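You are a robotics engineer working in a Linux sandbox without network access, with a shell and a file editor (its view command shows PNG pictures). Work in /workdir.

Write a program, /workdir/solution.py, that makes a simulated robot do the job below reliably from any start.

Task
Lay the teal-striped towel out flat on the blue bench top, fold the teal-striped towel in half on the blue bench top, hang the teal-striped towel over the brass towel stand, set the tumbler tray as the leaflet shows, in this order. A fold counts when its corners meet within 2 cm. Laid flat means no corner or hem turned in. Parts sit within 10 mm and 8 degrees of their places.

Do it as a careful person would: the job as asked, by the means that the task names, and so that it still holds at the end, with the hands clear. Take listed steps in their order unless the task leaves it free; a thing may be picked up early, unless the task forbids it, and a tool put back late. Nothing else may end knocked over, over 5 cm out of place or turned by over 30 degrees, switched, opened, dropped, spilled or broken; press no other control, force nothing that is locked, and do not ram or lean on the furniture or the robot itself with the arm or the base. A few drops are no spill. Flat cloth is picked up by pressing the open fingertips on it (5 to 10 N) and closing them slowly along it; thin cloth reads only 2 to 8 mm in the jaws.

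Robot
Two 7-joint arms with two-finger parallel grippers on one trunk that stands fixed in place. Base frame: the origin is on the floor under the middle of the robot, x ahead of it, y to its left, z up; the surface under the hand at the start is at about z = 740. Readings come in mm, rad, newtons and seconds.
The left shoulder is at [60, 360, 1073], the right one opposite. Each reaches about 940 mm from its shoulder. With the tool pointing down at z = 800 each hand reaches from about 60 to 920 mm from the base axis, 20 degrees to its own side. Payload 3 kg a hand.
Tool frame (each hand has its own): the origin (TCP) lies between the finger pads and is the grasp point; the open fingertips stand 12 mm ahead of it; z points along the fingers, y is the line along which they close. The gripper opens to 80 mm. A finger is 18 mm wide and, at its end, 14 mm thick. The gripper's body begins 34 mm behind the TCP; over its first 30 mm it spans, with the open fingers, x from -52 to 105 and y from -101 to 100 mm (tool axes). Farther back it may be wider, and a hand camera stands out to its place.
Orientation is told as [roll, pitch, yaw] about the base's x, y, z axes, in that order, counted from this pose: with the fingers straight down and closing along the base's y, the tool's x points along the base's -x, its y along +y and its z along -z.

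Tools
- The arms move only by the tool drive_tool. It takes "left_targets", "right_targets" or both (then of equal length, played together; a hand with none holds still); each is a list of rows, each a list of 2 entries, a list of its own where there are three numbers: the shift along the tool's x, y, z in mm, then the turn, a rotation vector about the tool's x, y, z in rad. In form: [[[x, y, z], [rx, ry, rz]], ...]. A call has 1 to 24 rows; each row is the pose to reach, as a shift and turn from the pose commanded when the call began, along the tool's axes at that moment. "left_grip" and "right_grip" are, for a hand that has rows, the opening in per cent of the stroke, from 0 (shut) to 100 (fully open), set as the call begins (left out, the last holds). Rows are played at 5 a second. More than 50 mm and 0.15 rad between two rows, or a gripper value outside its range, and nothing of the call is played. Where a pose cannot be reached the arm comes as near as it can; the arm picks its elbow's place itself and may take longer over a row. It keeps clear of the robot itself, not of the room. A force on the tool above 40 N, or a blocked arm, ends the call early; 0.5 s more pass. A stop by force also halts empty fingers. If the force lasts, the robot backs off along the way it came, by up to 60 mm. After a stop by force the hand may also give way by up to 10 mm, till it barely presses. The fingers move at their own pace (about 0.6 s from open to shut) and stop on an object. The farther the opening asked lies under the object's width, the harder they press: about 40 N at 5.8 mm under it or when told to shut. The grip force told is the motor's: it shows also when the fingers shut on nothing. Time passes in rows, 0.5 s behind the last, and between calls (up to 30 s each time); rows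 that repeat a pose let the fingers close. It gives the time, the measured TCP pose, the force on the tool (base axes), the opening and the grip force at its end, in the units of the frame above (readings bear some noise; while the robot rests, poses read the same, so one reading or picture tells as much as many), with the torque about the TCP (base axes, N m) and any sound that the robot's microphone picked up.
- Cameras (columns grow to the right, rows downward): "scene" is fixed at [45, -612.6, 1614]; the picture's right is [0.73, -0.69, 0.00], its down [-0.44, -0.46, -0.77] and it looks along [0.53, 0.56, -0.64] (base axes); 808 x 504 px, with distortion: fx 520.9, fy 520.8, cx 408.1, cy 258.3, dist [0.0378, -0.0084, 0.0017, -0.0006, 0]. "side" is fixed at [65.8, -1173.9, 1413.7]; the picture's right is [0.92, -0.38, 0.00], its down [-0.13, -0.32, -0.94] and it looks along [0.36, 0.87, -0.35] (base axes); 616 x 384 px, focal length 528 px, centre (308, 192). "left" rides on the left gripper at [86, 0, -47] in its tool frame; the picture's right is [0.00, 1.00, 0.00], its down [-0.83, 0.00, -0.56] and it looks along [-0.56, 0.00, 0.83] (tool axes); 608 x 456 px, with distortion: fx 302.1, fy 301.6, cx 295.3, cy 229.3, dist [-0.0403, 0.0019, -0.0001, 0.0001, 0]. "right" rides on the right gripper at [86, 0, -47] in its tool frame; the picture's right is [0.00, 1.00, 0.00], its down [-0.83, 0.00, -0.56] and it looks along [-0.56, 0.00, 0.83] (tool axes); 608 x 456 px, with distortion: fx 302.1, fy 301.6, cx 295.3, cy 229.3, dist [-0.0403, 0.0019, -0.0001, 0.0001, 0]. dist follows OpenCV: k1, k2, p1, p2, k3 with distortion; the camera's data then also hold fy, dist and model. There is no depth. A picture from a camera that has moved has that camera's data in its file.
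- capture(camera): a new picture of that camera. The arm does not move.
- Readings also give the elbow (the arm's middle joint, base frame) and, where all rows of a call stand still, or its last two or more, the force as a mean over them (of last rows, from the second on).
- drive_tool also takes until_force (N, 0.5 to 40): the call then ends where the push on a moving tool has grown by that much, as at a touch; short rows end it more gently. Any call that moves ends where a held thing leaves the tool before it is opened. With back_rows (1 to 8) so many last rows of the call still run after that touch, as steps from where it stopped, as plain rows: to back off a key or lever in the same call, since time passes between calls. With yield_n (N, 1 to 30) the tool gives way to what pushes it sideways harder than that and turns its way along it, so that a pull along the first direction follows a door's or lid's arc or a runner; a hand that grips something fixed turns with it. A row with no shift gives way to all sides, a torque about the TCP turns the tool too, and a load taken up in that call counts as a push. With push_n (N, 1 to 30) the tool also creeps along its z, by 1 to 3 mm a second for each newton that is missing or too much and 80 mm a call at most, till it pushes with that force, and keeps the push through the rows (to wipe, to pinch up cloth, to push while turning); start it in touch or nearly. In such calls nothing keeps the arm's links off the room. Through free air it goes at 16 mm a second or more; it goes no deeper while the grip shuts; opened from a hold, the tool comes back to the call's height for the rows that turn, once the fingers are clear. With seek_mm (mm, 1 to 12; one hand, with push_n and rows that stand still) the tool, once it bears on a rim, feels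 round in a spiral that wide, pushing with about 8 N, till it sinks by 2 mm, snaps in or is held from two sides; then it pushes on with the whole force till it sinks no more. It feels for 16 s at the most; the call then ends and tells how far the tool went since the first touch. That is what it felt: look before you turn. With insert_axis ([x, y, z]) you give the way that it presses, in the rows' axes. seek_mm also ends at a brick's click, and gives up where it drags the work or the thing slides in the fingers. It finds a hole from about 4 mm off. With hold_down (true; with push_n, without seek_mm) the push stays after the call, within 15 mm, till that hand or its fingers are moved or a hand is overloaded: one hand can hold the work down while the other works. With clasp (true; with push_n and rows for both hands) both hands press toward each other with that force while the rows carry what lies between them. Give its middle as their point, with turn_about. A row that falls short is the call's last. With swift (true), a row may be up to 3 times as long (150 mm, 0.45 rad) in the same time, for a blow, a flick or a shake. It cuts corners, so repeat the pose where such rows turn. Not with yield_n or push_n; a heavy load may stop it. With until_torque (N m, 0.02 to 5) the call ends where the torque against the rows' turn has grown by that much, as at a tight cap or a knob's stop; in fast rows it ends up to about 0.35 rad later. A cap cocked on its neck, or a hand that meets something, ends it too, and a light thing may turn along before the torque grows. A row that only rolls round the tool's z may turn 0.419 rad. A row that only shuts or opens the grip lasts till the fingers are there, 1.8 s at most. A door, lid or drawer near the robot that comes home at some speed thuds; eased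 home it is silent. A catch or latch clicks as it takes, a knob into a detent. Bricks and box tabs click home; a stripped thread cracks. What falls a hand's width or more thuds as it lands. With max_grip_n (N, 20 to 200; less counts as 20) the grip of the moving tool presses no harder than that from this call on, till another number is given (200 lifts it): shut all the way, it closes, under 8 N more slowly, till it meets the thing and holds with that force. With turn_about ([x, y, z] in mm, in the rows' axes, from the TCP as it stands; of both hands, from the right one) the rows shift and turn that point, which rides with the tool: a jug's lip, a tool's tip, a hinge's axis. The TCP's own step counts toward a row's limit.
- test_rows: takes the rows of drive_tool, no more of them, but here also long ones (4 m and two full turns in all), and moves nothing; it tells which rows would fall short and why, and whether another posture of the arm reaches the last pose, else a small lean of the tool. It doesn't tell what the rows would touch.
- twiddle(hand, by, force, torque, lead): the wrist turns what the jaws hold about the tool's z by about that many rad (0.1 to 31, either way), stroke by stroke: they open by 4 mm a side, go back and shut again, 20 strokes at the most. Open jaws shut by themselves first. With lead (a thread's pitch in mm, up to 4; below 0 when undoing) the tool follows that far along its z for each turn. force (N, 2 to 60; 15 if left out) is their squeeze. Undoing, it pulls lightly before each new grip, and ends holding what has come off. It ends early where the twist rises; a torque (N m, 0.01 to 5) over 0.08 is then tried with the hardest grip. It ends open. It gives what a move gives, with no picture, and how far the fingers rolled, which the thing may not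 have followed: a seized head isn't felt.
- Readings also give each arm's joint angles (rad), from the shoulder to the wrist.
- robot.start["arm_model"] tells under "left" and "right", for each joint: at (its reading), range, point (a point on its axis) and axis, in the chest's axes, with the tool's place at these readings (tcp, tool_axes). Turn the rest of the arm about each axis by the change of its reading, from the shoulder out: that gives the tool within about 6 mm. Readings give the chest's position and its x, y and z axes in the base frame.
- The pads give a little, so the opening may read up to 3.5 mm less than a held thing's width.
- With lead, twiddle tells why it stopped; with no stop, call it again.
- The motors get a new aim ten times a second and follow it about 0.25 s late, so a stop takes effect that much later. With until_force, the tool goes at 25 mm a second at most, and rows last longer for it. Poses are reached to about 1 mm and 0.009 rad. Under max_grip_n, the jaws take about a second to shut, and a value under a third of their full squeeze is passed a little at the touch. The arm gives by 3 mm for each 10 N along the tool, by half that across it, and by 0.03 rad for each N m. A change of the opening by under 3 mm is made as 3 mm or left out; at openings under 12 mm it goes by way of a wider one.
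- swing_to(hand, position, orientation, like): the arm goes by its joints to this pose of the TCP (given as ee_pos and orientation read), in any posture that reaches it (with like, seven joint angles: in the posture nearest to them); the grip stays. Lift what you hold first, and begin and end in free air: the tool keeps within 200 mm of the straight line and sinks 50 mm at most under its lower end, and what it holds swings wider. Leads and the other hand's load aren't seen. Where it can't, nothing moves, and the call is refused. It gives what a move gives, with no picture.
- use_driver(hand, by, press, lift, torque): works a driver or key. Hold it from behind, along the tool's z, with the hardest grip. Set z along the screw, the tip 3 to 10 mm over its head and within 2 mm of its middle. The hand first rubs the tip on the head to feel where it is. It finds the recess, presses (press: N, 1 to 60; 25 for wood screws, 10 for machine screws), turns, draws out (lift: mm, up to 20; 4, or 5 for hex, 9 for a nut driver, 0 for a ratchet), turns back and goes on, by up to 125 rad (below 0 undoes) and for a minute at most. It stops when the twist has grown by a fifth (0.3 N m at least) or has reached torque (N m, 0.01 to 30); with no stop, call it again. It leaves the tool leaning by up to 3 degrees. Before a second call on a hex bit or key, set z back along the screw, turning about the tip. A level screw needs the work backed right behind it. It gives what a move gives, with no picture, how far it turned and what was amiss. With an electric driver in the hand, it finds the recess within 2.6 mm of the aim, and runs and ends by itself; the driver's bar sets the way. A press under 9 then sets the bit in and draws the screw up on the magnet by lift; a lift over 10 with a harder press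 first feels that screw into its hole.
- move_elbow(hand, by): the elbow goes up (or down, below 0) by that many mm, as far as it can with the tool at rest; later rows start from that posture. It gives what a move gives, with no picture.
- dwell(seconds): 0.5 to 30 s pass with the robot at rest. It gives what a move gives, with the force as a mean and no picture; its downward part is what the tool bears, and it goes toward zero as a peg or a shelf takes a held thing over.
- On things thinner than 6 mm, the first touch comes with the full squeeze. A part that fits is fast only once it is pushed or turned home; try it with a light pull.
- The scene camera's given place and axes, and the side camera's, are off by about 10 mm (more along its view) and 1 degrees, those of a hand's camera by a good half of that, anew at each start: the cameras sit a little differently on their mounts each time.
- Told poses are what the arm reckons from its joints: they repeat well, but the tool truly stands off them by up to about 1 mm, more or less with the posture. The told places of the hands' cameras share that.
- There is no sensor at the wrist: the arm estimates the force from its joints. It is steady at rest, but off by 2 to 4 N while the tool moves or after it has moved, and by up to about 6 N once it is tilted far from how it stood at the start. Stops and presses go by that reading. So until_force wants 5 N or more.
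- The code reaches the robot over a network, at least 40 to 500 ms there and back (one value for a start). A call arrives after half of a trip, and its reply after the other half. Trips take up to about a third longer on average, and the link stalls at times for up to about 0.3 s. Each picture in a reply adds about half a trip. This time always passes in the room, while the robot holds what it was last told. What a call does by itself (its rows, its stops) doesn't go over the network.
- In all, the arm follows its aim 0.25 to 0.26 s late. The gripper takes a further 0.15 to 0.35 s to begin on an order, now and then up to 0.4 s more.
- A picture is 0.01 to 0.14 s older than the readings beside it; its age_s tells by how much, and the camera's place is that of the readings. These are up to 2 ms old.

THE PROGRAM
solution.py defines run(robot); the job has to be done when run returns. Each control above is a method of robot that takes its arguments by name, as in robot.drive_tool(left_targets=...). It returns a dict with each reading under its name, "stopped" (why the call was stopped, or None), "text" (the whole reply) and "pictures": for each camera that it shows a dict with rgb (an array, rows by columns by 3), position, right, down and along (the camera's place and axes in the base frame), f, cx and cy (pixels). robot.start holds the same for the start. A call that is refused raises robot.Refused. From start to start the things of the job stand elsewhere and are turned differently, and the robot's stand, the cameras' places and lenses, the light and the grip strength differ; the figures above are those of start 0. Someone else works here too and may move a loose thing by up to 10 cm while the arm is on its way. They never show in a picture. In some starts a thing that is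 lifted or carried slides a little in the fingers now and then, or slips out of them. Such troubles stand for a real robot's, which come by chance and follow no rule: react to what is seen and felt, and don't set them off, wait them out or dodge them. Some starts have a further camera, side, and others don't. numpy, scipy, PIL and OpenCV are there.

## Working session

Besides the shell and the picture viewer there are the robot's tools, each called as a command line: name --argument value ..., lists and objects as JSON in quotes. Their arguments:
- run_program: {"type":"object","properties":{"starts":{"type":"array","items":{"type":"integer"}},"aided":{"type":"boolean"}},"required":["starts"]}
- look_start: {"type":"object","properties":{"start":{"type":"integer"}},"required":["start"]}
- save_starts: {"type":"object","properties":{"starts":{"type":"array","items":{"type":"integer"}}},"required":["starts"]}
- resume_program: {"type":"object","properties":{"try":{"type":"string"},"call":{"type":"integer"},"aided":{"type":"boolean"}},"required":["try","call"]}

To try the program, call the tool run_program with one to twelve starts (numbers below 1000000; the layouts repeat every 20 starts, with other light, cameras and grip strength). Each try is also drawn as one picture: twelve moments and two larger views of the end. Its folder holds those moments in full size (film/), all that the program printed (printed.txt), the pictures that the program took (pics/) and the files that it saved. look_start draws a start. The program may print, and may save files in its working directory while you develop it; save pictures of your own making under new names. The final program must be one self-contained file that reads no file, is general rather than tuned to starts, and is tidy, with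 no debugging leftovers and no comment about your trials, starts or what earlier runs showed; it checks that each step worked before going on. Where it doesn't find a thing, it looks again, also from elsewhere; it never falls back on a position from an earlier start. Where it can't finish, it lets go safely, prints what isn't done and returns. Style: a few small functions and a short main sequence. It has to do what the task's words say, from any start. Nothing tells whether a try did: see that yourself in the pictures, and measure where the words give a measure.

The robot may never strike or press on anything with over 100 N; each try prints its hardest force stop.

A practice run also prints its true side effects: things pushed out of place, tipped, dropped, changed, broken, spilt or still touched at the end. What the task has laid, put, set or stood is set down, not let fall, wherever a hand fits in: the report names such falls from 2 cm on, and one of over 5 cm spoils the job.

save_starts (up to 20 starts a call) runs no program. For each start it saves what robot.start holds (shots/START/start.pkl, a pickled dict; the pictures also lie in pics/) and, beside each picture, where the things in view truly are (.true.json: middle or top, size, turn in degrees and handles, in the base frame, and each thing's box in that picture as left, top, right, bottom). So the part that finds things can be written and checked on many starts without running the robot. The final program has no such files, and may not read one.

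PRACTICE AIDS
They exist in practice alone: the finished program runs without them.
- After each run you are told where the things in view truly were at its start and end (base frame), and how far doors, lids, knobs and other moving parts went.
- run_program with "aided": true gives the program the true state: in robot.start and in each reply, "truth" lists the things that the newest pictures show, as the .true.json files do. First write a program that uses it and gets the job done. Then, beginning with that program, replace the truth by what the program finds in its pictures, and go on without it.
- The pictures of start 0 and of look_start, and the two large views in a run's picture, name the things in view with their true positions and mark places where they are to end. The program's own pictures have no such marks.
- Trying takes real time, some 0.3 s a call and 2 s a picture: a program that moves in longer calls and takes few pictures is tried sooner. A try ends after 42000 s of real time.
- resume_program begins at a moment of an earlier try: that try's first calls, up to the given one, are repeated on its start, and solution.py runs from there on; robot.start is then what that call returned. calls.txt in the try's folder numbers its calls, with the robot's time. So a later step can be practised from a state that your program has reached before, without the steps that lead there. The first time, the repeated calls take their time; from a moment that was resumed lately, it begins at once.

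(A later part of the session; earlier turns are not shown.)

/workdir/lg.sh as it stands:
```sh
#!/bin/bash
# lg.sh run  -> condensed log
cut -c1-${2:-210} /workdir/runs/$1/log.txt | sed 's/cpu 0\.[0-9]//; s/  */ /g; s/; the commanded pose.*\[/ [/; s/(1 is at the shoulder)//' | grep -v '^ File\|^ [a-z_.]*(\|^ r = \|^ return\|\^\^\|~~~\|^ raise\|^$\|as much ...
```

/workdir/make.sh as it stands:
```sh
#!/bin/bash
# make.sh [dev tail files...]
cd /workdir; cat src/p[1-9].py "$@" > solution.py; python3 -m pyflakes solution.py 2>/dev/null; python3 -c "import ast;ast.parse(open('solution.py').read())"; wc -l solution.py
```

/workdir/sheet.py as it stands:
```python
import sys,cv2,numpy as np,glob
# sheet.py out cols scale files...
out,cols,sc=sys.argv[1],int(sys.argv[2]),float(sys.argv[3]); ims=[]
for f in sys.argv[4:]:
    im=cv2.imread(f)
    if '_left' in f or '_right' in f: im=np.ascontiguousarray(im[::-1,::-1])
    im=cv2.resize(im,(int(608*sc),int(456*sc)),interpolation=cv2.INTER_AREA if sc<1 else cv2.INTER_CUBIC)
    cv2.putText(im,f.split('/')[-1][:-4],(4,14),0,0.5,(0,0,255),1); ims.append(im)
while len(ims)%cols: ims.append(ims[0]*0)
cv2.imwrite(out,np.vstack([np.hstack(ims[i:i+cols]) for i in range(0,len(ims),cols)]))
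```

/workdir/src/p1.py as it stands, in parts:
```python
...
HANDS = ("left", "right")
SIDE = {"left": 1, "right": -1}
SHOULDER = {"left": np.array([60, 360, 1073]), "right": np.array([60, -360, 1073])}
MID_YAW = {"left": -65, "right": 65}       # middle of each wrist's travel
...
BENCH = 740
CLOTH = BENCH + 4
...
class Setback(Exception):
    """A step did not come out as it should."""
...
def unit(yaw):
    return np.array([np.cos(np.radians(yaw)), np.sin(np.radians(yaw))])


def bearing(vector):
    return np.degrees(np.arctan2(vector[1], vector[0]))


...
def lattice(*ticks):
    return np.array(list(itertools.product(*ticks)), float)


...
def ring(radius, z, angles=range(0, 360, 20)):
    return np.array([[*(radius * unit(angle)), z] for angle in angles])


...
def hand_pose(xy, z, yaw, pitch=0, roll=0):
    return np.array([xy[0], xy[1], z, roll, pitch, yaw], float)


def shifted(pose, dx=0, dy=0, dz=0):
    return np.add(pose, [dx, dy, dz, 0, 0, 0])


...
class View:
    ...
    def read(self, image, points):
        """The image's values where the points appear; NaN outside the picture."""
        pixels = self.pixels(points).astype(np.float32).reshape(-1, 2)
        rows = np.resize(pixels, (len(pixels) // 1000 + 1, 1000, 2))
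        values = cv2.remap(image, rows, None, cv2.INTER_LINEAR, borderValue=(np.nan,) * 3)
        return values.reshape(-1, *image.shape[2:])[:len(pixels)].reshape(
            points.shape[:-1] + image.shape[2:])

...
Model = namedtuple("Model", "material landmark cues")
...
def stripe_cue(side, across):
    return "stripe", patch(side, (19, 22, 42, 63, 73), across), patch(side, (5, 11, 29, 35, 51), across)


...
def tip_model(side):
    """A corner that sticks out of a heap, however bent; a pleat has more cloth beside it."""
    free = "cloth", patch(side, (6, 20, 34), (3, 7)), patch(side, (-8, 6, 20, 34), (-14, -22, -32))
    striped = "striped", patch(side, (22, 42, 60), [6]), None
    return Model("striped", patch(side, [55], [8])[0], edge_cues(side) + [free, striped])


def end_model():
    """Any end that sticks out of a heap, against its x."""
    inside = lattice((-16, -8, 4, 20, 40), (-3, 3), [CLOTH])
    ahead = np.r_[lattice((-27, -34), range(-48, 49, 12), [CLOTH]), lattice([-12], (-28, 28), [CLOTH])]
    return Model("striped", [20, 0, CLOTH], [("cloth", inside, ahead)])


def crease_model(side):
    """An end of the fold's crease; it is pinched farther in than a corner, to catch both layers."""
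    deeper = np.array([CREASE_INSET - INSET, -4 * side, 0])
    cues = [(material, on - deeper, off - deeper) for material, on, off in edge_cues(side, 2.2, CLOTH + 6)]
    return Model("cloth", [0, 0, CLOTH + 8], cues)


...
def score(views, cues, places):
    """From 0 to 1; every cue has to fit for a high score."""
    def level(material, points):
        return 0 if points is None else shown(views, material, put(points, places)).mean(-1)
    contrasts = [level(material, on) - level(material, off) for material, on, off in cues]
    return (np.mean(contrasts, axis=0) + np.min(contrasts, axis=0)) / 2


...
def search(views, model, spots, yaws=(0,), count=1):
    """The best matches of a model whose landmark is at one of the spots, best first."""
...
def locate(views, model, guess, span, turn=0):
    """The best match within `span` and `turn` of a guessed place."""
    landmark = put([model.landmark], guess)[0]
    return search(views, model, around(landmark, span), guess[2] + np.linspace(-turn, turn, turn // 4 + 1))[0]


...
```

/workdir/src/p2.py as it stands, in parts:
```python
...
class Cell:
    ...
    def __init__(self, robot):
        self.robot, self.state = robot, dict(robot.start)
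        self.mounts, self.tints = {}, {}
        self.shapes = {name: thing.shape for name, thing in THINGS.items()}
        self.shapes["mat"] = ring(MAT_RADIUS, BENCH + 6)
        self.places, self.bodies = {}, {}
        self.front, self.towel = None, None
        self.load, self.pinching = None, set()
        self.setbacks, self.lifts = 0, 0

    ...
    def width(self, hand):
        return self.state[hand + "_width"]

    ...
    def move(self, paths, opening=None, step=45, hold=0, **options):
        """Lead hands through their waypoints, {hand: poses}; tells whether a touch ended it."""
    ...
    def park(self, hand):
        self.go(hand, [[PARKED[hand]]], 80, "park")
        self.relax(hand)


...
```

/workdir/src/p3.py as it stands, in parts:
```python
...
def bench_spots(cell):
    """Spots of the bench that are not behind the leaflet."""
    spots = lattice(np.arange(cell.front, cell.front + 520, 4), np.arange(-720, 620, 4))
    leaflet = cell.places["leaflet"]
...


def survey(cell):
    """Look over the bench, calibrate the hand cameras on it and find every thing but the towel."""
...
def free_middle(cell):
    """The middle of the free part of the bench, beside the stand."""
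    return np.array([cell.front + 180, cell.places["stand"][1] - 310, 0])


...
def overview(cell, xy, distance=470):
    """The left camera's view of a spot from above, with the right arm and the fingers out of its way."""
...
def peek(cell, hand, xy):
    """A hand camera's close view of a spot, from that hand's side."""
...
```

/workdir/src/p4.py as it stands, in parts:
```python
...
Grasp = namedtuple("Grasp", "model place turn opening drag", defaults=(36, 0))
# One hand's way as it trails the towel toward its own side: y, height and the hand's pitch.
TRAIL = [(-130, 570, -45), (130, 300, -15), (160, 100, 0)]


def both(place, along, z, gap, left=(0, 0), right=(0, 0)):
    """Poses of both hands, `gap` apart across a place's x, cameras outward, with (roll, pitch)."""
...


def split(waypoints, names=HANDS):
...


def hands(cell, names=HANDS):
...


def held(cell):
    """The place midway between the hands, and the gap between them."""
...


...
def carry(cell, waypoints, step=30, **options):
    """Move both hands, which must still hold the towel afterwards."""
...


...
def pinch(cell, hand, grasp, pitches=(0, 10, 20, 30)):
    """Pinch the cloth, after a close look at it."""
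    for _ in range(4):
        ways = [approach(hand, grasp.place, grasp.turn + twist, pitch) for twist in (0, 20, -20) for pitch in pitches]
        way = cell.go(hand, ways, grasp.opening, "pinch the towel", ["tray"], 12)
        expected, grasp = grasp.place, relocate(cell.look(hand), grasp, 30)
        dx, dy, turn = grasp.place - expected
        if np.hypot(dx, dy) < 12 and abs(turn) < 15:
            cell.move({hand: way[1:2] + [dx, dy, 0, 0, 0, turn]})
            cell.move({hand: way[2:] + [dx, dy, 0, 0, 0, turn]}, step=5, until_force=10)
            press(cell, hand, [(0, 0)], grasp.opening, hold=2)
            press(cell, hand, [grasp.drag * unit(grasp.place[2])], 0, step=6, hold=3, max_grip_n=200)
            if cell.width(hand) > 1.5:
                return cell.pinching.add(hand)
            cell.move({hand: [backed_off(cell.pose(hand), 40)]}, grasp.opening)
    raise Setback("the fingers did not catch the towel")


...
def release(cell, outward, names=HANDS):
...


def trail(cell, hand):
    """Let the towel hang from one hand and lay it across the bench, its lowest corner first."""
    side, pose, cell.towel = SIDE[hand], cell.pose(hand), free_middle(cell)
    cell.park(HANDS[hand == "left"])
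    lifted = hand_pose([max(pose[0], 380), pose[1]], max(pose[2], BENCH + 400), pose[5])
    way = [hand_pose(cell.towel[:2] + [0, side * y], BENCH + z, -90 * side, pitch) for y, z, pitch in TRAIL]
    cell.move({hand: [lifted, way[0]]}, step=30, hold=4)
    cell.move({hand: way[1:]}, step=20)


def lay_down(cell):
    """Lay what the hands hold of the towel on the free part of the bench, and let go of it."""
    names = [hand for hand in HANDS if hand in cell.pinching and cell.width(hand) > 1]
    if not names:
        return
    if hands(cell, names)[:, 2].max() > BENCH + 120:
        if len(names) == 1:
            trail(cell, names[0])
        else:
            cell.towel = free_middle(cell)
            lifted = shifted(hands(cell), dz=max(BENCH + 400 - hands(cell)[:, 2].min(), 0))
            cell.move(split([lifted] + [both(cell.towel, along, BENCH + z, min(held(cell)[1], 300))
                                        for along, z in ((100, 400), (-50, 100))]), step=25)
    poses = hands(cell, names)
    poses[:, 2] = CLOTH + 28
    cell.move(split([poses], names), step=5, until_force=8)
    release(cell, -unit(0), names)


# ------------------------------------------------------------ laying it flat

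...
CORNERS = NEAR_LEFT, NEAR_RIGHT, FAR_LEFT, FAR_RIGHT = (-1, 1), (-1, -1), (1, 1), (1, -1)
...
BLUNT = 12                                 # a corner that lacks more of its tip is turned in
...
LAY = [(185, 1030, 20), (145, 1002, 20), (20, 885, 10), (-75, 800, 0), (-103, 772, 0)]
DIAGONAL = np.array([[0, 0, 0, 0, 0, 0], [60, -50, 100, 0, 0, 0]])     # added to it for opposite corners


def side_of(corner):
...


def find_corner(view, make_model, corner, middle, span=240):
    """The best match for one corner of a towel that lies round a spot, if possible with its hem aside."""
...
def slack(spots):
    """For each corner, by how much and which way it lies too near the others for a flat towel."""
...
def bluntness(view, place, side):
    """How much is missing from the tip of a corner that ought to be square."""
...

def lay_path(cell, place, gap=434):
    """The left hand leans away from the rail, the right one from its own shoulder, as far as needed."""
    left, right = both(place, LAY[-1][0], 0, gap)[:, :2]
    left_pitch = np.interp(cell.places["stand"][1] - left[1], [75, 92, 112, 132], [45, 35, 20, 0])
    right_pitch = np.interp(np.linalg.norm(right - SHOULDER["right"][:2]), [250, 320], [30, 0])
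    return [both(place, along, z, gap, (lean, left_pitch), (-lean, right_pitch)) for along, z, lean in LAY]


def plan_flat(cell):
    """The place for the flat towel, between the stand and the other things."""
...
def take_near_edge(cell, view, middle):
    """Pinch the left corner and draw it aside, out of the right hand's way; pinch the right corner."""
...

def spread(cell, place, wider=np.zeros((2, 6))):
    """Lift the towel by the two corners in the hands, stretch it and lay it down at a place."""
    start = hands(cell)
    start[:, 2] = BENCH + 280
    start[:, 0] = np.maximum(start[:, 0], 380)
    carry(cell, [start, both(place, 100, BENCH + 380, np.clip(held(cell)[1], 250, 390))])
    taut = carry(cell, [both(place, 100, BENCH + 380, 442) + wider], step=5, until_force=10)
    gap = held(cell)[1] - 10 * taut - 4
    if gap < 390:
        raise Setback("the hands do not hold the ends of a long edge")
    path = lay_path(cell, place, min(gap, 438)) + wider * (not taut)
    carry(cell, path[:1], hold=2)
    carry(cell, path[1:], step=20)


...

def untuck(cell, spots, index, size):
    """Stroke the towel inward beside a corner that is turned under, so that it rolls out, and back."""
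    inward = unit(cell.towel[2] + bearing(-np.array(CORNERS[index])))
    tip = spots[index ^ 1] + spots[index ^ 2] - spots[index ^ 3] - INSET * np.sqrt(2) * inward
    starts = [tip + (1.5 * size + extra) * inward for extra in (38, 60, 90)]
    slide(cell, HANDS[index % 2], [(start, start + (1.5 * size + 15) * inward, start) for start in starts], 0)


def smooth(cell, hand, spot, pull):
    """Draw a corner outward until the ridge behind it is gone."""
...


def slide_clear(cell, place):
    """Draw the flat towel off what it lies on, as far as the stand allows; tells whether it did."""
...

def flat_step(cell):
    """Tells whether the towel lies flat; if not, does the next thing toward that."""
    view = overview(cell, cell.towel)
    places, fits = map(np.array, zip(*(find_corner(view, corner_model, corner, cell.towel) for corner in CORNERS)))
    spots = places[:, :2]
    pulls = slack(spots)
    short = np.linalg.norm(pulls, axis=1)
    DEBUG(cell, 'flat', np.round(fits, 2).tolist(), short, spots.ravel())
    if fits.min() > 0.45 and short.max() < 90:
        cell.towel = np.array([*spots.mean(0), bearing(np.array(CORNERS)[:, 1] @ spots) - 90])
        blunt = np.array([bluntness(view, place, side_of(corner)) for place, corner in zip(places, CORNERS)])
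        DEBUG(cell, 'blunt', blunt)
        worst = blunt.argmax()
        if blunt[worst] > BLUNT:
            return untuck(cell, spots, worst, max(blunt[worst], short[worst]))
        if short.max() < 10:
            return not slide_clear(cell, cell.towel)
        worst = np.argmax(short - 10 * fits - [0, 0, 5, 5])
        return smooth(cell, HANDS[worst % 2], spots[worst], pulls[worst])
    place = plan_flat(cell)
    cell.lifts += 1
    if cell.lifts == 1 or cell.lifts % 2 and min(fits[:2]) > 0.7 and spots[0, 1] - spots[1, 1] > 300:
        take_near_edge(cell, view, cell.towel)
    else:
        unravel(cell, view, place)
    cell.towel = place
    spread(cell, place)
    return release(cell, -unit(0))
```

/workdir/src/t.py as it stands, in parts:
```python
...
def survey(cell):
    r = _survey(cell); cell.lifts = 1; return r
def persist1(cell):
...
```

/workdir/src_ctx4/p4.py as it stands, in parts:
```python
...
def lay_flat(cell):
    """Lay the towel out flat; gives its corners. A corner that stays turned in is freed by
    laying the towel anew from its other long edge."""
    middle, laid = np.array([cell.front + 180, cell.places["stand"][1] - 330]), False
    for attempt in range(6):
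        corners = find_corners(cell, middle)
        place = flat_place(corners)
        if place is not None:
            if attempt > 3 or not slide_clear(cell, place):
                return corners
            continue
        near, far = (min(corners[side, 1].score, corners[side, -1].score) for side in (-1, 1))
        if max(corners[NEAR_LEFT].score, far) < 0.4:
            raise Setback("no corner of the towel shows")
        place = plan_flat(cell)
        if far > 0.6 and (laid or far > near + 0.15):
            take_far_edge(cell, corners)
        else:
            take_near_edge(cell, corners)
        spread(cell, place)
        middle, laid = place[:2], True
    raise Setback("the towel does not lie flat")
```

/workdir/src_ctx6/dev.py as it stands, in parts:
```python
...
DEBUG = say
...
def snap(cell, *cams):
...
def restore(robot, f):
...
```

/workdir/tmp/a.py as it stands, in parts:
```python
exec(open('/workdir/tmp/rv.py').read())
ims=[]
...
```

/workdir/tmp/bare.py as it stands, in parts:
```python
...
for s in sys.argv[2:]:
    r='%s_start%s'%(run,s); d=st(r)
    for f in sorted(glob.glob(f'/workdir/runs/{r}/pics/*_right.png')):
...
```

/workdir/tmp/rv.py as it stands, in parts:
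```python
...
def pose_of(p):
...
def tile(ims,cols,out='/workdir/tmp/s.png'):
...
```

View /workdir/tmp/s.png

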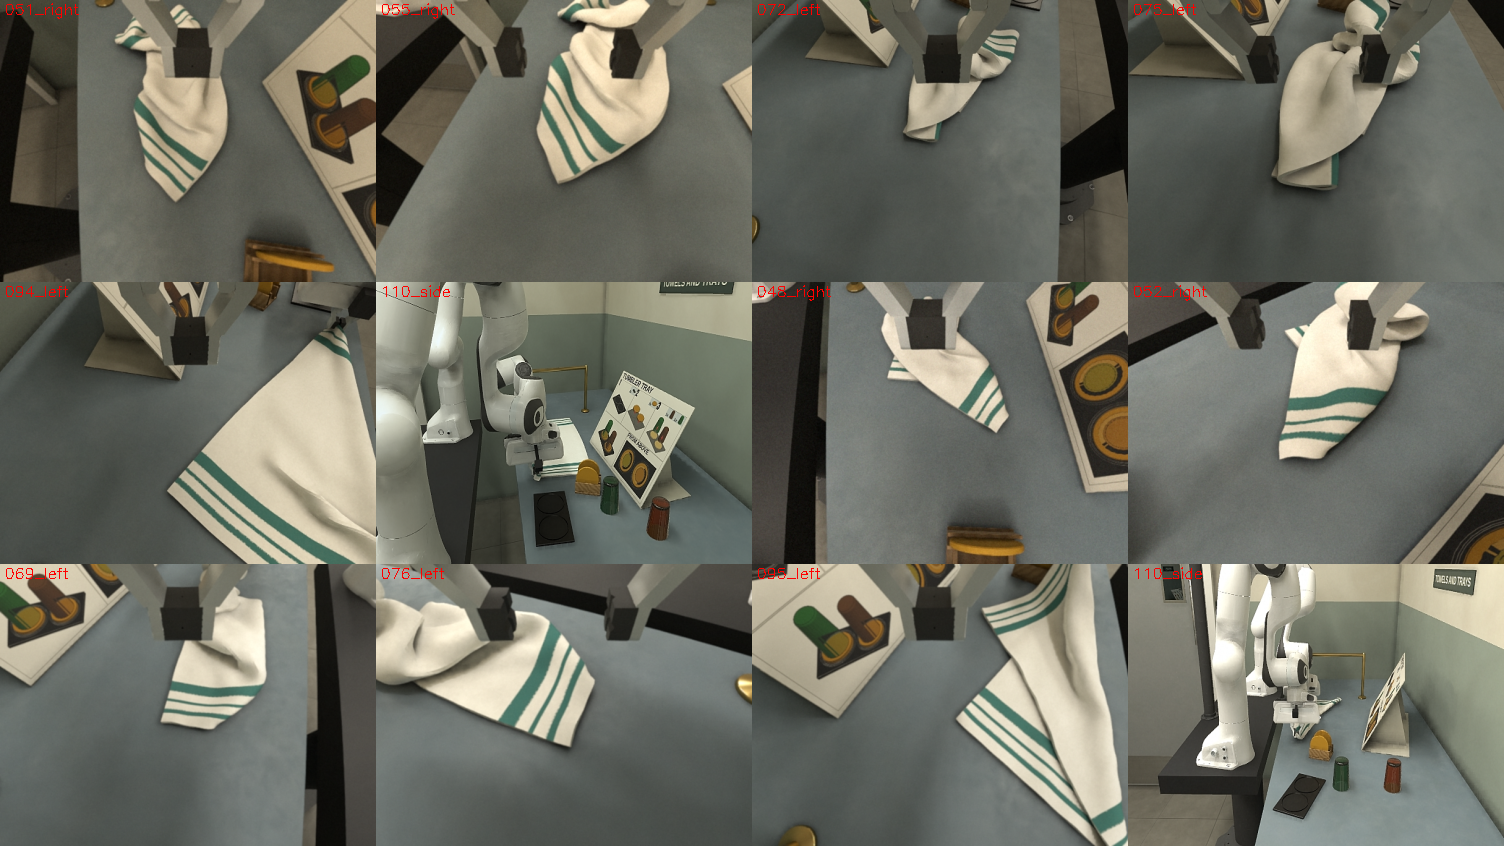

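```bash
cd /workdir && cat > tmp/ed.py <<'EOF'
def sub(f,a,b,n=1):
    p=open('/workdir/src/'+f).read(); assert p.count(a)>=1,(f,a); open('/workdir/src/'+f,'w').write(p.replace(a,b) if n==0 else p.replace(a,b,n))
def between_(f,a,b,new):
    p=open('/workdir/src/'+f).read(); i=p.index(a); j=p.index(b,i+1) if b else len(p); open('/workdir/src/'+f,'w').write(p[:i]+new+p[j:])
EOF
python3 - <<'EOF'
exec(open('tmp/ed.py').read())
between_('p1.py','def end_model','def crease_model','''def end_model():
    """Any end that sticks out of a heap, against its x."""
    beside = np.r_[ring(30, CLOTH, range(60, 301, 20)), ring(42, CLOTH, range(120, 241, 20))]
    return Model("striped", [20, 0, CLOTH], [("cloth", lattice((-16, -8, 4, 20), (-3, 3), [CLOTH]), beside)])


''')
sub('p3.py','np.array([cell.front + 180, cell','np.array([max(cell.front + 130, 380), cell')
sub('p4.py','''# One hand's way as it trails the towel toward its own side: y, height and the hand's pitch.
TRAIL = [(-130, 570, -45), (130, 300, -15), (160, 100, 0)]
''','''# One hand's way as it trails the towel toward its own side: y, height and the hand's pitch.
TRAIL = [(-130, 570, -45), (130, 320, -15), (160, 100, 0)]
''')
between_('p4.py','def lay_down(cell','# ------------------------------------------------------------ laying it flat','''def put_down(cell, names):
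    """Lower the cloth in these hands to the bench and let go of it."""
    poses = hands(cell, names)
    poses[:, 2] = CLOTH + 28
    cell.move(split([poses], names), step=5, until_force=8)
    release(cell, -unit(0), names)


def lay_down(cell):
    """After a setback: lay what the hands still hold of the towel on the free part of the bench."""
    names = [hand for hand in HANDS if hand in cell.pinching and cell.width(hand) > 1]
    if not names:
        return
    heights = hands(cell, names)[:, 2] - BENCH
    if heights.max() > 120 and len(names) == 1:
        trail(cell, names[0])
    elif heights.max() > 120:
        cell.towel, gap = free_middle(cell), min(held(cell)[1], 300)
        cell.move(split([shifted(hands(cell), dz=max(400 - heights.min(), 0)),
                         both(cell.towel, 120, BENCH + 400, gap), both(cell.towel, -30, BENCH + 100, gap)]), step=25)
    put_down(cell, names)


''')
sub('p4.py','''DIAGONAL = np.array([[0, 0, 0, 0, 0, 0], [60, -50, 100, 0, 0, 0]])     # added to it for opposite corners
''','''LAY_AWAY = [(-90, 1160, 0), (-75, 1110, 0), (50, 960, 0), (70, 900, 0)]    # only its lower half
''')
sub('p4.py','def lay_path(cell, place, gap=434):','def lay_path(cell, place, gap=434, steps=LAY):')
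sub('p4.py','for along, z, lean in LAY]','for along, z, lean in steps]')
between_('p4.py','def spread(cell','def untuck(','''def spread(cell, place, steps=LAY):
    """Lift the towel by the two corners in the hands, stretch it and lay it down at a place."""
    start = hands(cell)
    start[:, 2] = BENCH + 280
    start[:, 0] = np.maximum(start[:, 0], 380)
    carry(cell, [start, both(place, 100, BENCH + 380, np.clip(held(cell)[1], 250, 390))])
    taut = carry(cell, [both(place, 100, BENCH + 380, 442)], step=5, until_force=10)
    if held(cell)[1] < 400:
        raise Setback("the hands hold too short a piece of the towel")
    path = lay_path(cell, place, held(cell)[1] - 10 * taut - 4, steps)
    carry(cell, path[:1], hold=2)
    carry(cell, path[1:], step=20)


def take_any_end(cell, view):
    """Pinch whatever sticks out of the heap; tells with which hand."""
    for place, fit in search([view], end_model(), bench_spots(cell)[::3], range(0, 360, 20), 4):
        for hand in HANDS if fit > 0.5 else ():
            with suppress(Setback):
                cell.park(OTHER[hand])
                pinch(cell, hand, Grasp(end_model(), place, 0, 44))
                return hand
    raise Setback("no end of the towel could be taken")


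def take_lowest_corner(cell, hand):
    """Pinch the corner that trails toward a hand. Tells whether it lay open, and that way up
    in which a flat towel's near corner lies for this hand."""
    side = SIDE[hand]
    guess = np.array([*(cell.towel[:2] + [0, 110 * side]), -90 * side])
    view = peek(cell, hand, guess)
    end = locate([view], end_model(), guess, 150, 60)
    if end.score < 0.5:
        raise Setback("the towel's end does not show")
    corner = locate([view], tip_model(side), end.place + [0, 0, -45 * side], 24, 32)
    suits = corner.score > 0.7 and score([view], [stripe_cue(side, (9, 18, 27))], corner.place) > 0.25
    DEBUG(cell, "lowest", hand, end, corner, suits)
    pinch(cell, hand, Grasp(tip_model(side), corner.place, 0) if suits else Grasp(end_model(), end.place, 0, 44))
    return suits


def unravel(cell, view, place):
    """Get a long edge of any heap into the hands. The towel's lowest corner goes from hand to hand
    until it suits one. Laid down by that and the opposite end, the towel bares the edge's other corner."""
    hand = take_any_end(cell, view)
    for _ in range(8):
        trail(cell, hand)
        if take_lowest_corner(cell, OTHER[hand]):
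            break
        put_down(cell, [hand])
        hand = OTHER[hand]
    side = SIDE[hand]
    spread(cell, place, LAY_AWAY)
    cell.move({hand: [hand_pose(place[:2] + [50, 130 * side], BENCH + 100, -90 * side)]}, step=20)
    put_down(cell, [hand])
    guess = place + [-70, 60 * side, -60 * side]
    corner, fit = locate([peek(cell, hand, guess)], tip_model(side), guess, 130, 40)
    if fit < 0.6:
        raise Setback("the towel's second corner does not show")
    pinch(cell, hand, Grasp(tip_model(side), corner, 0))


''')
sub('p4.py','cell.park(HANDS[hand == "left"])','cell.park(OTHER[hand])')
sub('p1.py','SIDE = {"left": 1, "right": -1}\n','SIDE, OTHER = {"left": 1, "right": -1}, {"left": "right", "right": "left"}\n')
between_('p4.py','def flat_step',None,'''def touch_up(cell, view, places, fits):
    """Tells whether an outspread towel lies quite flat and free; if not, mends its worst flaw."""
    spots = places[:, :2]
    cell.towel = np.array([*spots.mean(0), bearing(np.array(CORNERS)[:, 1] @ spots) - 90])
    pulls = slack(spots)
    short = np.linalg.norm(pulls, axis=1)
    blunt = np.array([bluntness(view, place, side_of(corner)) for place, corner in zip(places, CORNERS)])
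    DEBUG(cell, 'blunt', blunt)
    worst = blunt.argmax()
    if blunt[worst] > BLUNT:
        return untuck(cell, spots, worst, max(blunt[worst], short[worst]))
    if short.max() < 10:
        return not slide_clear(cell, cell.towel)
    worst = np.argmax(short - 10 * fits - [0, 0, 5, 5])
    return smooth(cell, HANDS[worst % 2], spots[worst], pulls[worst])


def flat_step(cell):
    """Tells whether the towel lies flat; if not, does the next thing toward that."""
    view = overview(cell, cell.towel)
    places, fits = map(np.array, zip(*(find_corner(view, corner_model, corner, cell.towel) for corner in CORNERS)))
    short = np.linalg.norm(slack(places[:, :2]), axis=1).max()
    DEBUG(cell, 'flat', np.round(fits, 2).tolist(), np.linalg.norm(slack(places[:, :2]), axis=1), places[:, :2].ravel())
    if fits.min() > 0.45 and short < (90 if cell.touch_ups < 5 else 10):
        cell.touch_ups += 1
        return touch_up(cell, view, places, fits)
    place = plan_flat(cell)
    cell.lifts, cell.touch_ups = cell.lifts + 1, 0
    near_edge_shows = min(fits[:2]) > 0.7 and places[0, 1] - places[1, 1] > 300
    if cell.lifts == 1 or near_edge_shows and cell.lifts % 2 == 0:
        take_near_edge(cell, view, cell.towel)
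    else:
        unravel(cell, view, place)
    cell.towel = place
    spread(cell, place)
    return release(cell, -unit(0))
''')
sub('p2.py','self.setbacks, self.lifts = 0, 0','self.setbacks, self.lifts, self.touch_ups = 0, 0, 0')
sub('t.py','cell.lifts = 1','cell.lifts = 2')
sub('t.py','range(4)','range(6)')
EOF
./make.sh src/dev.py src/t.py
```

```text
1614 solution.py
```

run_program --starts '[3,5,6,9,11,12,13,17]'

```text
start 3: the program ran to its end; ended at 723 s after 468 calls; force stops 0; side effects: none; picture: runs/046_start3/film.png
truly, at the start (base frame, mm): teal-striped towel middle [614.0, 87.0, 760.0], its own corners [[484.0, 23.0, 743.0], [598.0, 62.0, 743.0], [721.0, 75.0, 762.0], [536.0, 245.0, 744.0]], 33% lying open; blue bench top top [815.0, 20.0, 740.0], turned -90.0 degrees; tumbler tray middle [548.0, -314.0, 744.0], turned 85.0 degrees; round mat middle [838.0, -199.0, 784.0], turned -18.0 degrees; tooth glass middle [678.0, -288.0, 783.0], turned -87.0 degrees; round mat middle [824.0, -241.0, 784.0], turned -18.0 degrees; tooth glass middle [719.0, -385.0, 783.0], turned -122.0 degrees
truly, at the end (base frame, mm): teal-striped towel middle [657.0, 103.0, 743.0], its own corners [[507.0, 339.0, 743.0], [799.0, 339.0, 743.0], [801.0, -134.0, 749.0], [506.0, -125.0, 743.0]], 99% lying open; blue bench top top [815.0, 20.0, 740.0], turned -90.0 degrees; tumbler tray middle [548.0, -314.0, 744.0], turned 85.0 degrees; round mat middle [838.0, -199.0, 784.0], turned -18.0 degrees; tooth glass middle [678.0, -288.0, 783.0], turned -87.0 degrees; round mat middle [824.0, -241.0, 784.0], turned -18.0 degrees; tooth glass middle [719.0, -385.0, 783.0], turned -122.0 degrees
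[500.2] SETBACK an arm did not reach its pose flat_step>unravel>trail>move
The job is done.

start 5: the program ran to its end; ended at 614 s after 361 calls; force stops 0; side effects: none; picture: runs/046_start5/film.png
truly, at the start (base frame, mm): 
truly, at the end (base frame, mm): 
[432.2] SETBACK the fingers did not catch the towel flat_step>unravel>pinch
[581.8] SETBACK the towel's second corner does not show flat_step>unravel
The job is done.

start 6: the program ran to its end; ended at 218 s after 149 calls; force stops 0; side effects: none; picture: runs/046_start6/film.png
truly, at the start (base frame, mm): 
truly, at the end (base frame, mm): 
[150.7] SETBACK stopped in row 18 (right hand): the held thing left the tool; the commanded pose is now the measured one flat_step>spread>carry>move
[200.2] SETBACK an arm did not reach its pose flat_step>unravel>trail>move
The job is done.

start 9: the program ran to its end; ended at 195 s after 133 calls; force stops 0; side effects: none; picture: runs/046_start9/film.png
truly, at the start (base frame, mm): 
truly, at the end (base frame, mm): 
[ 97.6] SETBACK the fingers did not catch the towel flat_step>unravel>pinch
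[179.3] SETBACK the towel is not where it was seen flat_step>unravel>take_lowest_corner>pinch>relocate
The job is done.

start 11: the program ran to its end; ended at 167 s after 111 calls; force stops 0; side effects: none; picture: runs/046_start11/film.png
truly, at the start (base frame, mm): 
truly, at the end (base frame, mm): 
The job is done.

start 12: the program ran to its end; ended at 481 s after 320 calls; force stops 1, the hardest at 40 N; side effects: none; picture: runs/046_start12/film.png
truly, at the start (base frame, mm): 
truly, at the end (base frame, mm): 
[131.6] SETBACK stopped in row 6 (left hand): the force on the tool passed its limit at 40 N (the readings are from after the stop); the flat_step>unravel>trail>move
[466.5] SETBACK the fingers did not catch the towel flat_step>unravel>take_lowest_corner>pinch
The job is done.

start 13: the program ran to its end; ended at 559 s after 286 calls; force stops 0; side effects: none; picture: runs/046_start13/film.png
truly, at the start (base frame, mm): 
truly, at the end (base frame, mm): 
The job is done.

start 17: the program ran to its end; ended at 326 s after 247 calls; force stops 0; side effects: none; picture: runs/046_start17/film.png
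truly, at the start (base frame, mm): 
truly, at the end (base frame, mm): 
[244.8] SETBACK the towel slipped out of the fingers flat_step>unravel>spread>carry
[317.4] SETBACK an arm did not reach its pose flat_step>unravel>trail>move
The job is done.
```

```bash
cd /workdir && for s in 3 5 6 9 11 12 13 17; do echo == $s; ./lg.sh 046_start$s 400 | grep "lowest\|SETB\| flat \|blunt\|spread" | grep -v "carry(\|spread(" | sed 's/Match(place=array(//g; s/), score=np.float[0-9]*(\(....\)[0-9]*))/ \1/g; s/, / /g' | awk '{ if ($0 ~ /spread/ && $0 !~ /SETB/) printf "  spread\n"; else print substr($0,1,130)}' ; done | awk '/lowest/{printf " <%s %s>", substr($0,index($0,"lowest")+7,1), $NF; next} /^  spread/{printf " S"; next} {printf "\n%s", $0}'
```

```text
== 3
[ 21.5] flat [0.89 0.8 0.5 0.48] [316. 313. 313. 316.] [552. 225. 510. 28. 551. 221. 502. 37.] <r False> <l False> <r True> S S
[214.4] flat [0.52 0.77 0.86 0.86] [119. 93. 178. 178.] [ 532. 318. 543. -136. 761. 220. 702. -35.] <r False> <l True> S S
[402.9] flat [0.4 0.58 0.86 0.87] [270. 110. 255. 270.] [ 738. 200. 555. -152. 739. 203. 756. -39.]
[500.2] SETBACK an arm did not reach its pose flat_step>unravel>trail>move
[516.1] flat [0.9 0.6 0.89 0.49] [174. 163. 172. 174.] [644. 254. 761. -89. 729. 260. 667. -81.] <r False> <l False> <r True> S S
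[718.1] flat [0.84 0.89 0.85 0.87] [5. 8. 8. 1.] [ 528. 328. 527. -109. 781. 324. 785. -116.]
[718.1] blunt [3. 5. 3. 3.]
== 5
[ 18.2] flat [0.79 0.79 0.71 0.43] [295. 235. 223. 295.] [ 337. -7. 328. -213. 565. -50. 349. -222.] <r True> S S
[118.5] flat [0.62 0.74 0.53 0.81] [232. 73. 232. 78.] [ 306. 219. 276. -211. 332. 223. 525. -153.] <r False> <l False> <r False> <l False> <r False> <l False> <r True> S
[432.2] SETBACK the fingers did not catch the towel flat_step>unravel>pinch
[474.1] flat [0.37 0.6 0.44 0.5] [448. 382. 253. 448.] [ 308. -204. 357. -235. 319. 19. 362. -233.] <r False> <l True> S
[581.8] SETBACK the towel's second corner does not show flat_step>unravel
== 6
[ 17.4] flat [0.82 0.6 0.41 0.42] [308. 303. 303. 308.] [ 330. 81. 296. -123. 335. 80. 278. -114.] <r False> <l True> S
[150.7] SETBACK stopped in row 18 (right hand): the held thing left the tool; the commanded pose is now the measured one flat_step
[184.0] flat [0.46 0.52 0.37 0.79] [228. 257. 228. 257.] [ 411. 122. 388. -176. 381. 128. 387. -176.]
[200.2] SETBACK an arm did not reach its pose flat_step>unravel>trail>move
== 9
[ 18.7] flat [0.66 0.84 0.76 0.48] [355. 227. 353. 355.] [342. 194. 372. -19. 536. 211. 487. 140.] <r True> S
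[ 97.6] SETBACK the fingers did not catch the towel flat_step>unravel>pinch
[131.2] flat [0.68 0.35 0.89 0.42] [331. 343. 343. 210.] [401. 269. 309. 211. 469. 260. 349. -26.] <r True> <c flat_step>unravel>take_lowest_corner>pinch>relocate> <c OTHER[hand]):>
== 11
[ 16.7] flat [0.86 0.81 0.46 0.47] [297. 312. 312. 297.] [322. 289. 276. 95. 392. 255. 317. 76.] <r False> <l True> S S
[151.1] flat [0.89 0.8 0.83 0.86] [ 5. 11. 11. 6.] [316. 406. 320. -32. 569. 401. 572. -39.]
[151.1] blunt [ 2. 10. 8. 3.]
[165.0] flat [0.91 0.81 0.85 0.86] [2. 2. 2. 2.] [313. 399. 313. -42. 569. 400. 568. -41.]
[165.0] blunt [3. 6. 7. 3.]
== 12
[ 16.6] flat [0.86 0.72 0.46 0.44] [302. 307. 307. 302.] [447. 192. 520. -7. 548. 194. 502. -9.] <r True> S S
[118.5] flat [0.52 0.59 0.86 0.79] [103. 104. 143. 143.] [405. 349. 388. -86. 603. 258. 544. -34.]
[131.6] SETBACK stopped in row 6 (left hand): the force on the tool passed its limit at 40 N (the readings are from after the stop
[164.4] flat [0.69 0.81 0.44 0.46] [395. 395. 358. 358.] [381. 69. 410. 35. 487. 298. 481. 216.] <r False> <l False> <r False> <l False> <r False> <l False> <r False> <l False> <c flat_step>unravel>take_lowest_corner>pinch> <c OTHER[hand]):>
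== 13
[ 24.2] flat [0.85 0.76 0.45 0.46] [303. 310. 310. 303.] [435. 201. 454. -0. 442. 199. 468. -3.] <r False> <l False> <r True> S S
[262.7] flat [0.72 0.9 0.85 0.72] [117. 73. 117. 96.] [ 437. 344. 441. -127. 568. 291. 619. -50.] S
[356.6] flat [0.76 0.89 0.83 0.84] [100. 77. 100. 99.] [ 437. 351. 436. -121. 582. 287. 621. -52.] <r True> S S
[503.8] flat [0.52 0.89 0.85 0.85] [75. 2. 75. 42.] [ 437. 333. 421. -121. 618. 360. 673. -72.]
[503.8] blunt [21. 5. 2. 3.]
[523.4] flat [0.49 0.92 0.79 0.84] [85. 1. 85. 61.] [ 457. 321. 420. -120. 629. 347. 673. -72.]
[523.4] blunt [20. 7. 4. 4.]
[544.6] flat [0.79 0.93 0.8 0.85] [42. 37. 15. 42.] [ 403. 285. 417. -118. 642. 332. 674. -97.]
[544.6] blunt [5. 7. 3. 3.]
== 17
[ 17.8] flat [0.82 0.68 0.52 0.46] [303. 300. 300. 303.] [417. 200. 479. -2. 520. 203. 463. -2.] <r True> S S
[119.3] flat [0.77 0.72 0.71 0.87] [120. 105. 206. 206.] [398. 406. 381. -63. 563. 299. 594. 68.] S
[194.2] flat [0.78 0.66 0.82 0.88] [ 88. 99. 184. 184.] [394. 413. 389. -53. 594. 303. 605. 47.] <r True>
[244.8] SETBACK the towel slipped out of the fingers flat_step>unravel>spread>carry
[279.2] flat [0.73 0.59 0.47 0.53] [220. 368. 368. 301.] [318. 319. 505. 89. 507. 231. 499. 92.]
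[317.4] SETBACK an arm did not reach its pose flat_step>unravel>trail>move
```

```bash
cd /workdir && cat > tmp/peeks.py <<'EOF'
exec(open('/workdir/tmp/rv.py').read())
import re
# peeks.py run start... : the last picture before each pinch (hand close-ups), small
ims=[]
for s in sys.argv[2:]:
    r='%s_start%s'%(sys.argv[1],s)
    for f in sorted(glob.glob(f'/workdir/runs/{r}/pics/*t.png')):
        n=int(f.split('/')[-1][:3]); p=pose_of(pic(f))
        if n>13 and 900<p[2]<1080 and abs(p[5])>10:
            im=cv2.imread(f)[::-1,::-1]; im=cv2.resize(im[40:400,120:500],(190,180),interpolation=cv2.INTER_AREA); cv2.putText(im,'%s/%s'%(s,f.split('/')[-1][:5]),(3,14),0,0.45,(0,0,255),1); ims.append(im)
tile(ims[:54],9)
EOF
python3 tmp/peeks.py 046 13 3 5 9
```

```text
(no output)
```

View /workdir/tmp/s.png

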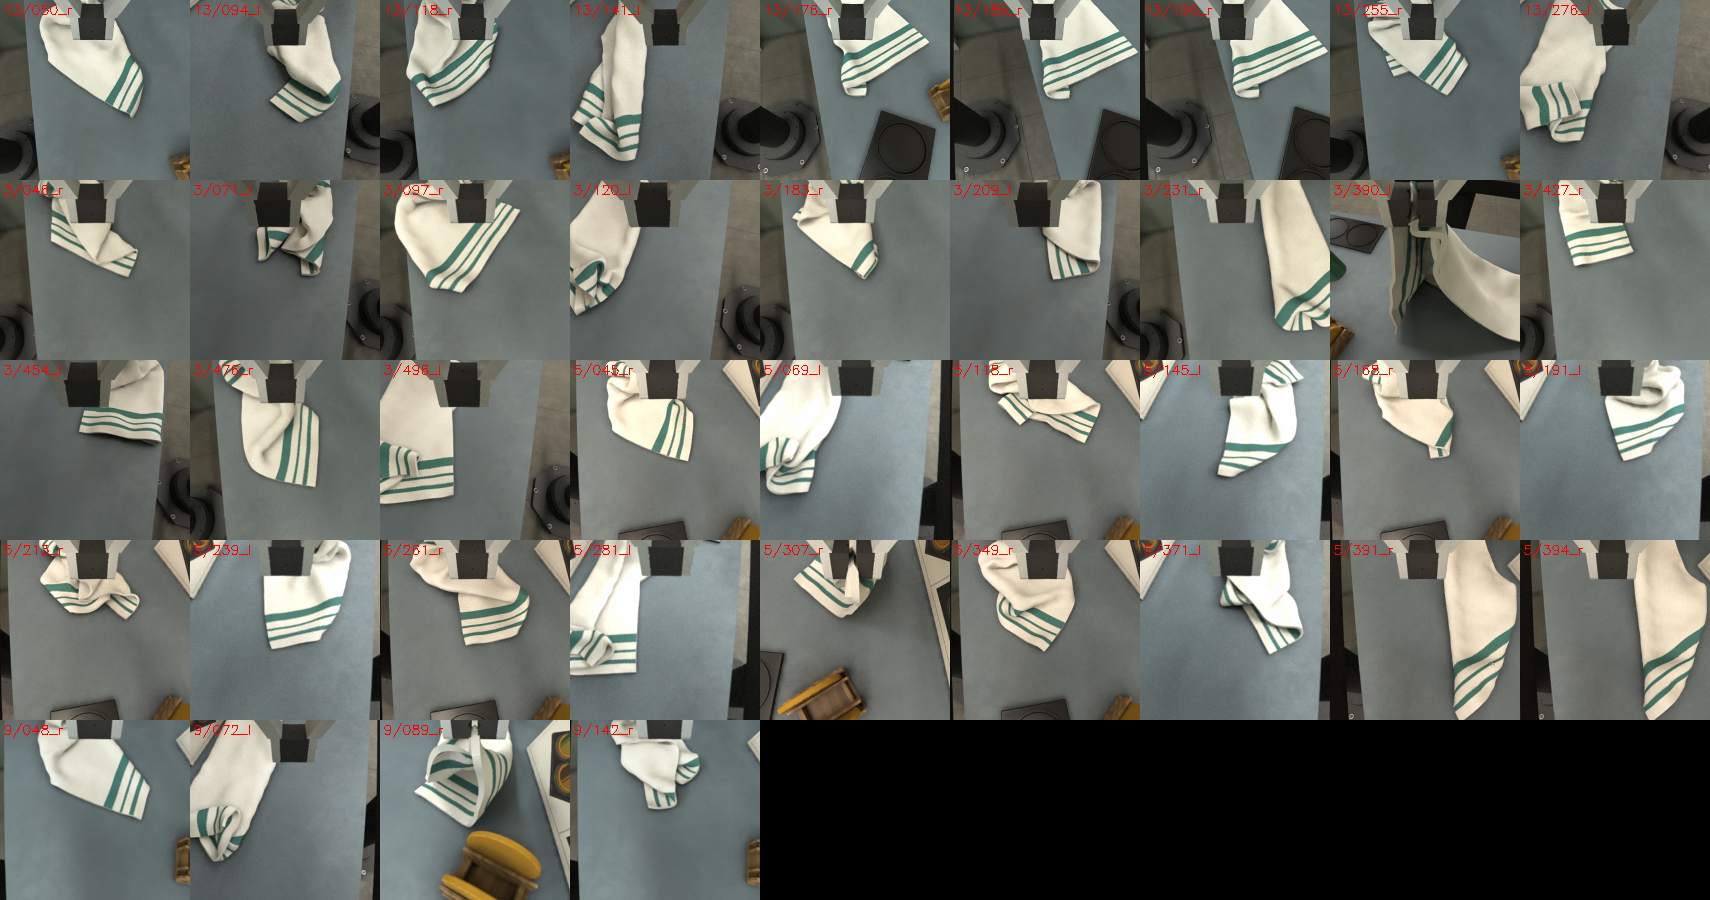

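```bash
cd /workdir
awk '$2>133 && $2<140' runs/045_start12/calls.txt; awk '$2>353 && $2<360' runs/045_start6/calls.txt
cat > src/t.py <<'EOF'
def run(robot):
    cell, d = restore(robot, '/workdir/runs/045_start12/survey.pkl')
    cell.state = dict(robot.start); cell.move(split([hands(cell)]))
    poses = hands(cell)
    cell.move(split([poses]), 16, hold=2)
    cell.move(split([shifted(poses, -25, 0, -8), shifted(poses, -52, 0, -10)]), step=6)
    snap(cell, 'left', 'right')
    cell.move(split([shifted(poses, -52, 0, 35)]))
    overview(cell, np.array([486, 143, 0]))
EOF
./make.sh src/dev.py src/t.py
```

```text
89 136.7 s drive_tool
90 136.7 s capture
91 138.3 s drive_tool
92 139.0 s drive_tool
93 139.1 s test_rows
224 356.6 s drive_tool
225 356.7 s capture
226 358.3 s drive_tool
227 359.2 s drive_tool
228 359.4 s test_rows
1605 solution.py
```

resume_program --try "045_start12" --call 90

```text
start 12: the program ran to its end; ended at 150 s after 11 calls; force stops 0; side effects: none; picture: runs/047_start12/film.png
truly, at the start (base frame, mm): 
truly, at the end (base frame, mm):
```

```bash
cd /workdir && R=$(ls -d runs/047*); echo $R; cat $R/log.txt | cut -c1-200; ls $R/pics | grep png; python3 sheet.py tmp/s.png 3 0.8 $(ls $R/pics/*.png | tail -3)
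```

```text
runs/047_start12
[146.4] joints right [-0.3, -0.6, 0.0, 2.5, 0.0, 1.2, -0.8]
[150.3] joints left [0.3, -0.3, 0.2, 2.2, 0.1, 1.4, 0.4]
111_side.png
115_left.png
116_right.png
123_left.png
```

View /workdir/tmp/s.png

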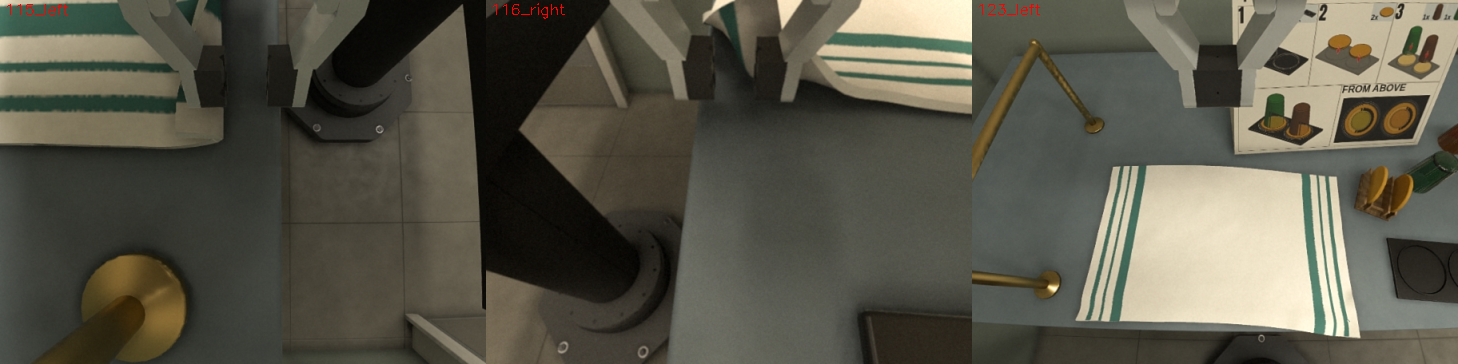

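```bash
cd /workdir && for a in 3:500.2 6:200.2 17:317.4 12:131.6 6:150.7 17:244.8; do s=${a%:*}; t=${a#*:}; echo == $a; ./lg.sh 046_start$s 170 | grep -v "locate\|joints\|Traceb\|^ [a-z<]" | grep -B3 -A2 "$t\] SETB" | cut -c1-150; done; python3 sheet.py tmp/s.png 3 0.7 $(python3 - <<'EOF'
import glob
for s,t in ((3,500.2),(6,200.2),(17,317.4),(12,131.6),(6,150.7),(17,244.8)):
    calls=[l.split() for l in open(f'/workdir/runs/046_start{s}/calls.txt')]
    import json
    fs=sorted(glob.glob(f'/workdir/runs/046_start{s}/pics/*_s*.png'))
    caps=[float(c[1]) for c in calls if c[3]=='capture']
    allp=sorted(f for f in glob.glob(f'/workdir/runs/046_start{s}/pics/*.png') if '/000_' not in f)
    print(next(f for f,c in zip(allp,caps) if c>=t-0.05 and '_s' in f.split('/')[-1]))
EOF
)
```

```text
== 3:500.2
[402.9] flat [0.4, 0.58, 0.86, 0.87] [270. 110. 255. 270.] [ 738. 200. 555. -152. 739. 203. 756. -39.]
[402.9] plan_flat [646. 92. 0.] L [ 602. 92. 1135. 0. 9. -0.] 0.0 R [ 421. -450. 1120. 0. 0. 33.] 79.8 
[495.9] pinch left L [ 754. -48. 756. 0. 10. -169.] 4.2 R [ 419. -450. 1120. 0. 0. 32.] 79.8 
[500.2] SETBACK an arm did not reach its pose flat_step>unravel>trail>move
<run_path>.OutOfReach: an arm did not reach its pose
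[516.1] flat [0.9, 0.6, 0.89, 0.49] [174. 163. 172. 174.] [644. 254. 761. -89. 729. 260. 667. -81.]
== 6:200.2
[184.0] flat [0.46, 0.52, 0.37, 0.79] [228. 257. 228. 257.] [ 411. 122. 388. -176. 381. 128. 387. -176.]
[184.0] plan_flat [396. -28. 0.] L [ 382. -49. 1136. 0. 16. -0.] 0.0 R [ 420. -450. 1120. -0. 0. 33.] 80.1 
[197.9] pinch left L [ 380. -176. 757. -0. 10. 105.] 3.5 R [ 420. -450. 1120. 0. -0. 33.] 80.1 
[200.2] SETBACK an arm did not reach its pose flat_step>unravel>trail>move
<run_path>.OutOfReach: an arm did not reach its pose
[217.5] relaxed left [0.3, -0.7, -0.5, 2.5, -0.3, 1.3, -0.5]
== 17:317.4
[294.8] relaxed left [0.4, -0.7, -0.5, 2.5, -0.3, 1.3, -0.5]
[313.6] pinch right L [ 420. 450. 1121. -0. -0. -33.] 80.1 R [412. 308. 771. 0. 20. -92.] 9.3 
[315.6] relaxed left [0.4, -0.7, -0.5, 2.5, -0.3, 1.3, -0.5]
[317.4] SETBACK an arm did not reach its pose flat_step>unravel>trail>move
<run_path>.OutOfReach: an arm did not reach its pose
[319.9] relaxed left [0.4, -0.7, -0.5, 2.5, -0.3, 1.3, -0.5]
== 12:131.6
[118.5] plan_flat [486. 143. 0.] L [ 443. 142. 1133. 0. 9. 0.] 0.0 R [ 421. -449. 1121. 0. 0. 33.] 80.0 
[128.9] pinch left L [391. 359. 761. -1. 30. -14.] 6.2 R [ 420. -450. 1119. 0. 0. 32.] 80.0 
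 [131.6] stop/sound: stopped in row 6 (left hand): the force on the tool passed its limit at 40 N (the readings are from after the stop); the commande
[131.6] SETBACK stopped in row 6 (left hand): the force on the tool passed its limit at 40 N (the readings are from after the stop); the flat_step>unr
<run_path>.Setback: stopped in row 6 (left hand): the force on the tool passed its limit at 40 N (the readings are from after the stop); the commanded
[147.7] trail left L [444. 308. 840. -0. -0. -90.] 3.4 R [ 420. -450. 1120. 0. 0. 32.] 80.0 
== 6:150.7
[123.1] release L [465. 190. 899. -0. 45. -90.] 4.5 R [ 424. -159. 808. 0. 0. 90.] 44.4 
[146.7] pinch right L [465. 190. 899. -0. 45. -90.] 4.5 R [ 407. -102. 760. 0. -1. 17.] 3.8 
 [150.7] stop/sound: stopped in row 18 (right hand): the held thing left the tool []
[150.7] SETBACK stopped in row 18 (right hand): the held thing left the tool; the commanded pose is now the measured one flat_step>spread>carry>move
<run_path>.Setback: stopped in row 18 (right hand): the held thing left the tool; the commanded pose is now the measured one
[165.1] trail left L [380. 109. 838. 0. -0. -90.] 4.5 R [ 420. -450. 1120. 0. -0. 33.] 80.1 
== 17:244.8
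[222.8] trail left L [446. 310. 840. 0. -0. -90.] 4.5 R [ 420. -450. 1120. -0. -0. 32.] 80.1 
[226.3] lowest right Match(place=array([523., 95., 152.]), score=np.float64(0.9986717119321156)) Match(place=array([528., 95., 158.]), score=np.float6
[240.8] pinch right L [446. 310. 840. 0. -0. -90.] 4.5 R [523. 91. 758. -0. -0. 148.] 1.8 
[244.8] SETBACK the towel slipped out of the fingers flat_step>unravel>spread>carry
<run_path>.Setback: the towel slipped out of the fingers
[260.7] trail left L [447. 311. 841. 0. 0. -90.] 4.5 R [ 421. -450. 1120. 0. 0. 33.] 80.1 
```

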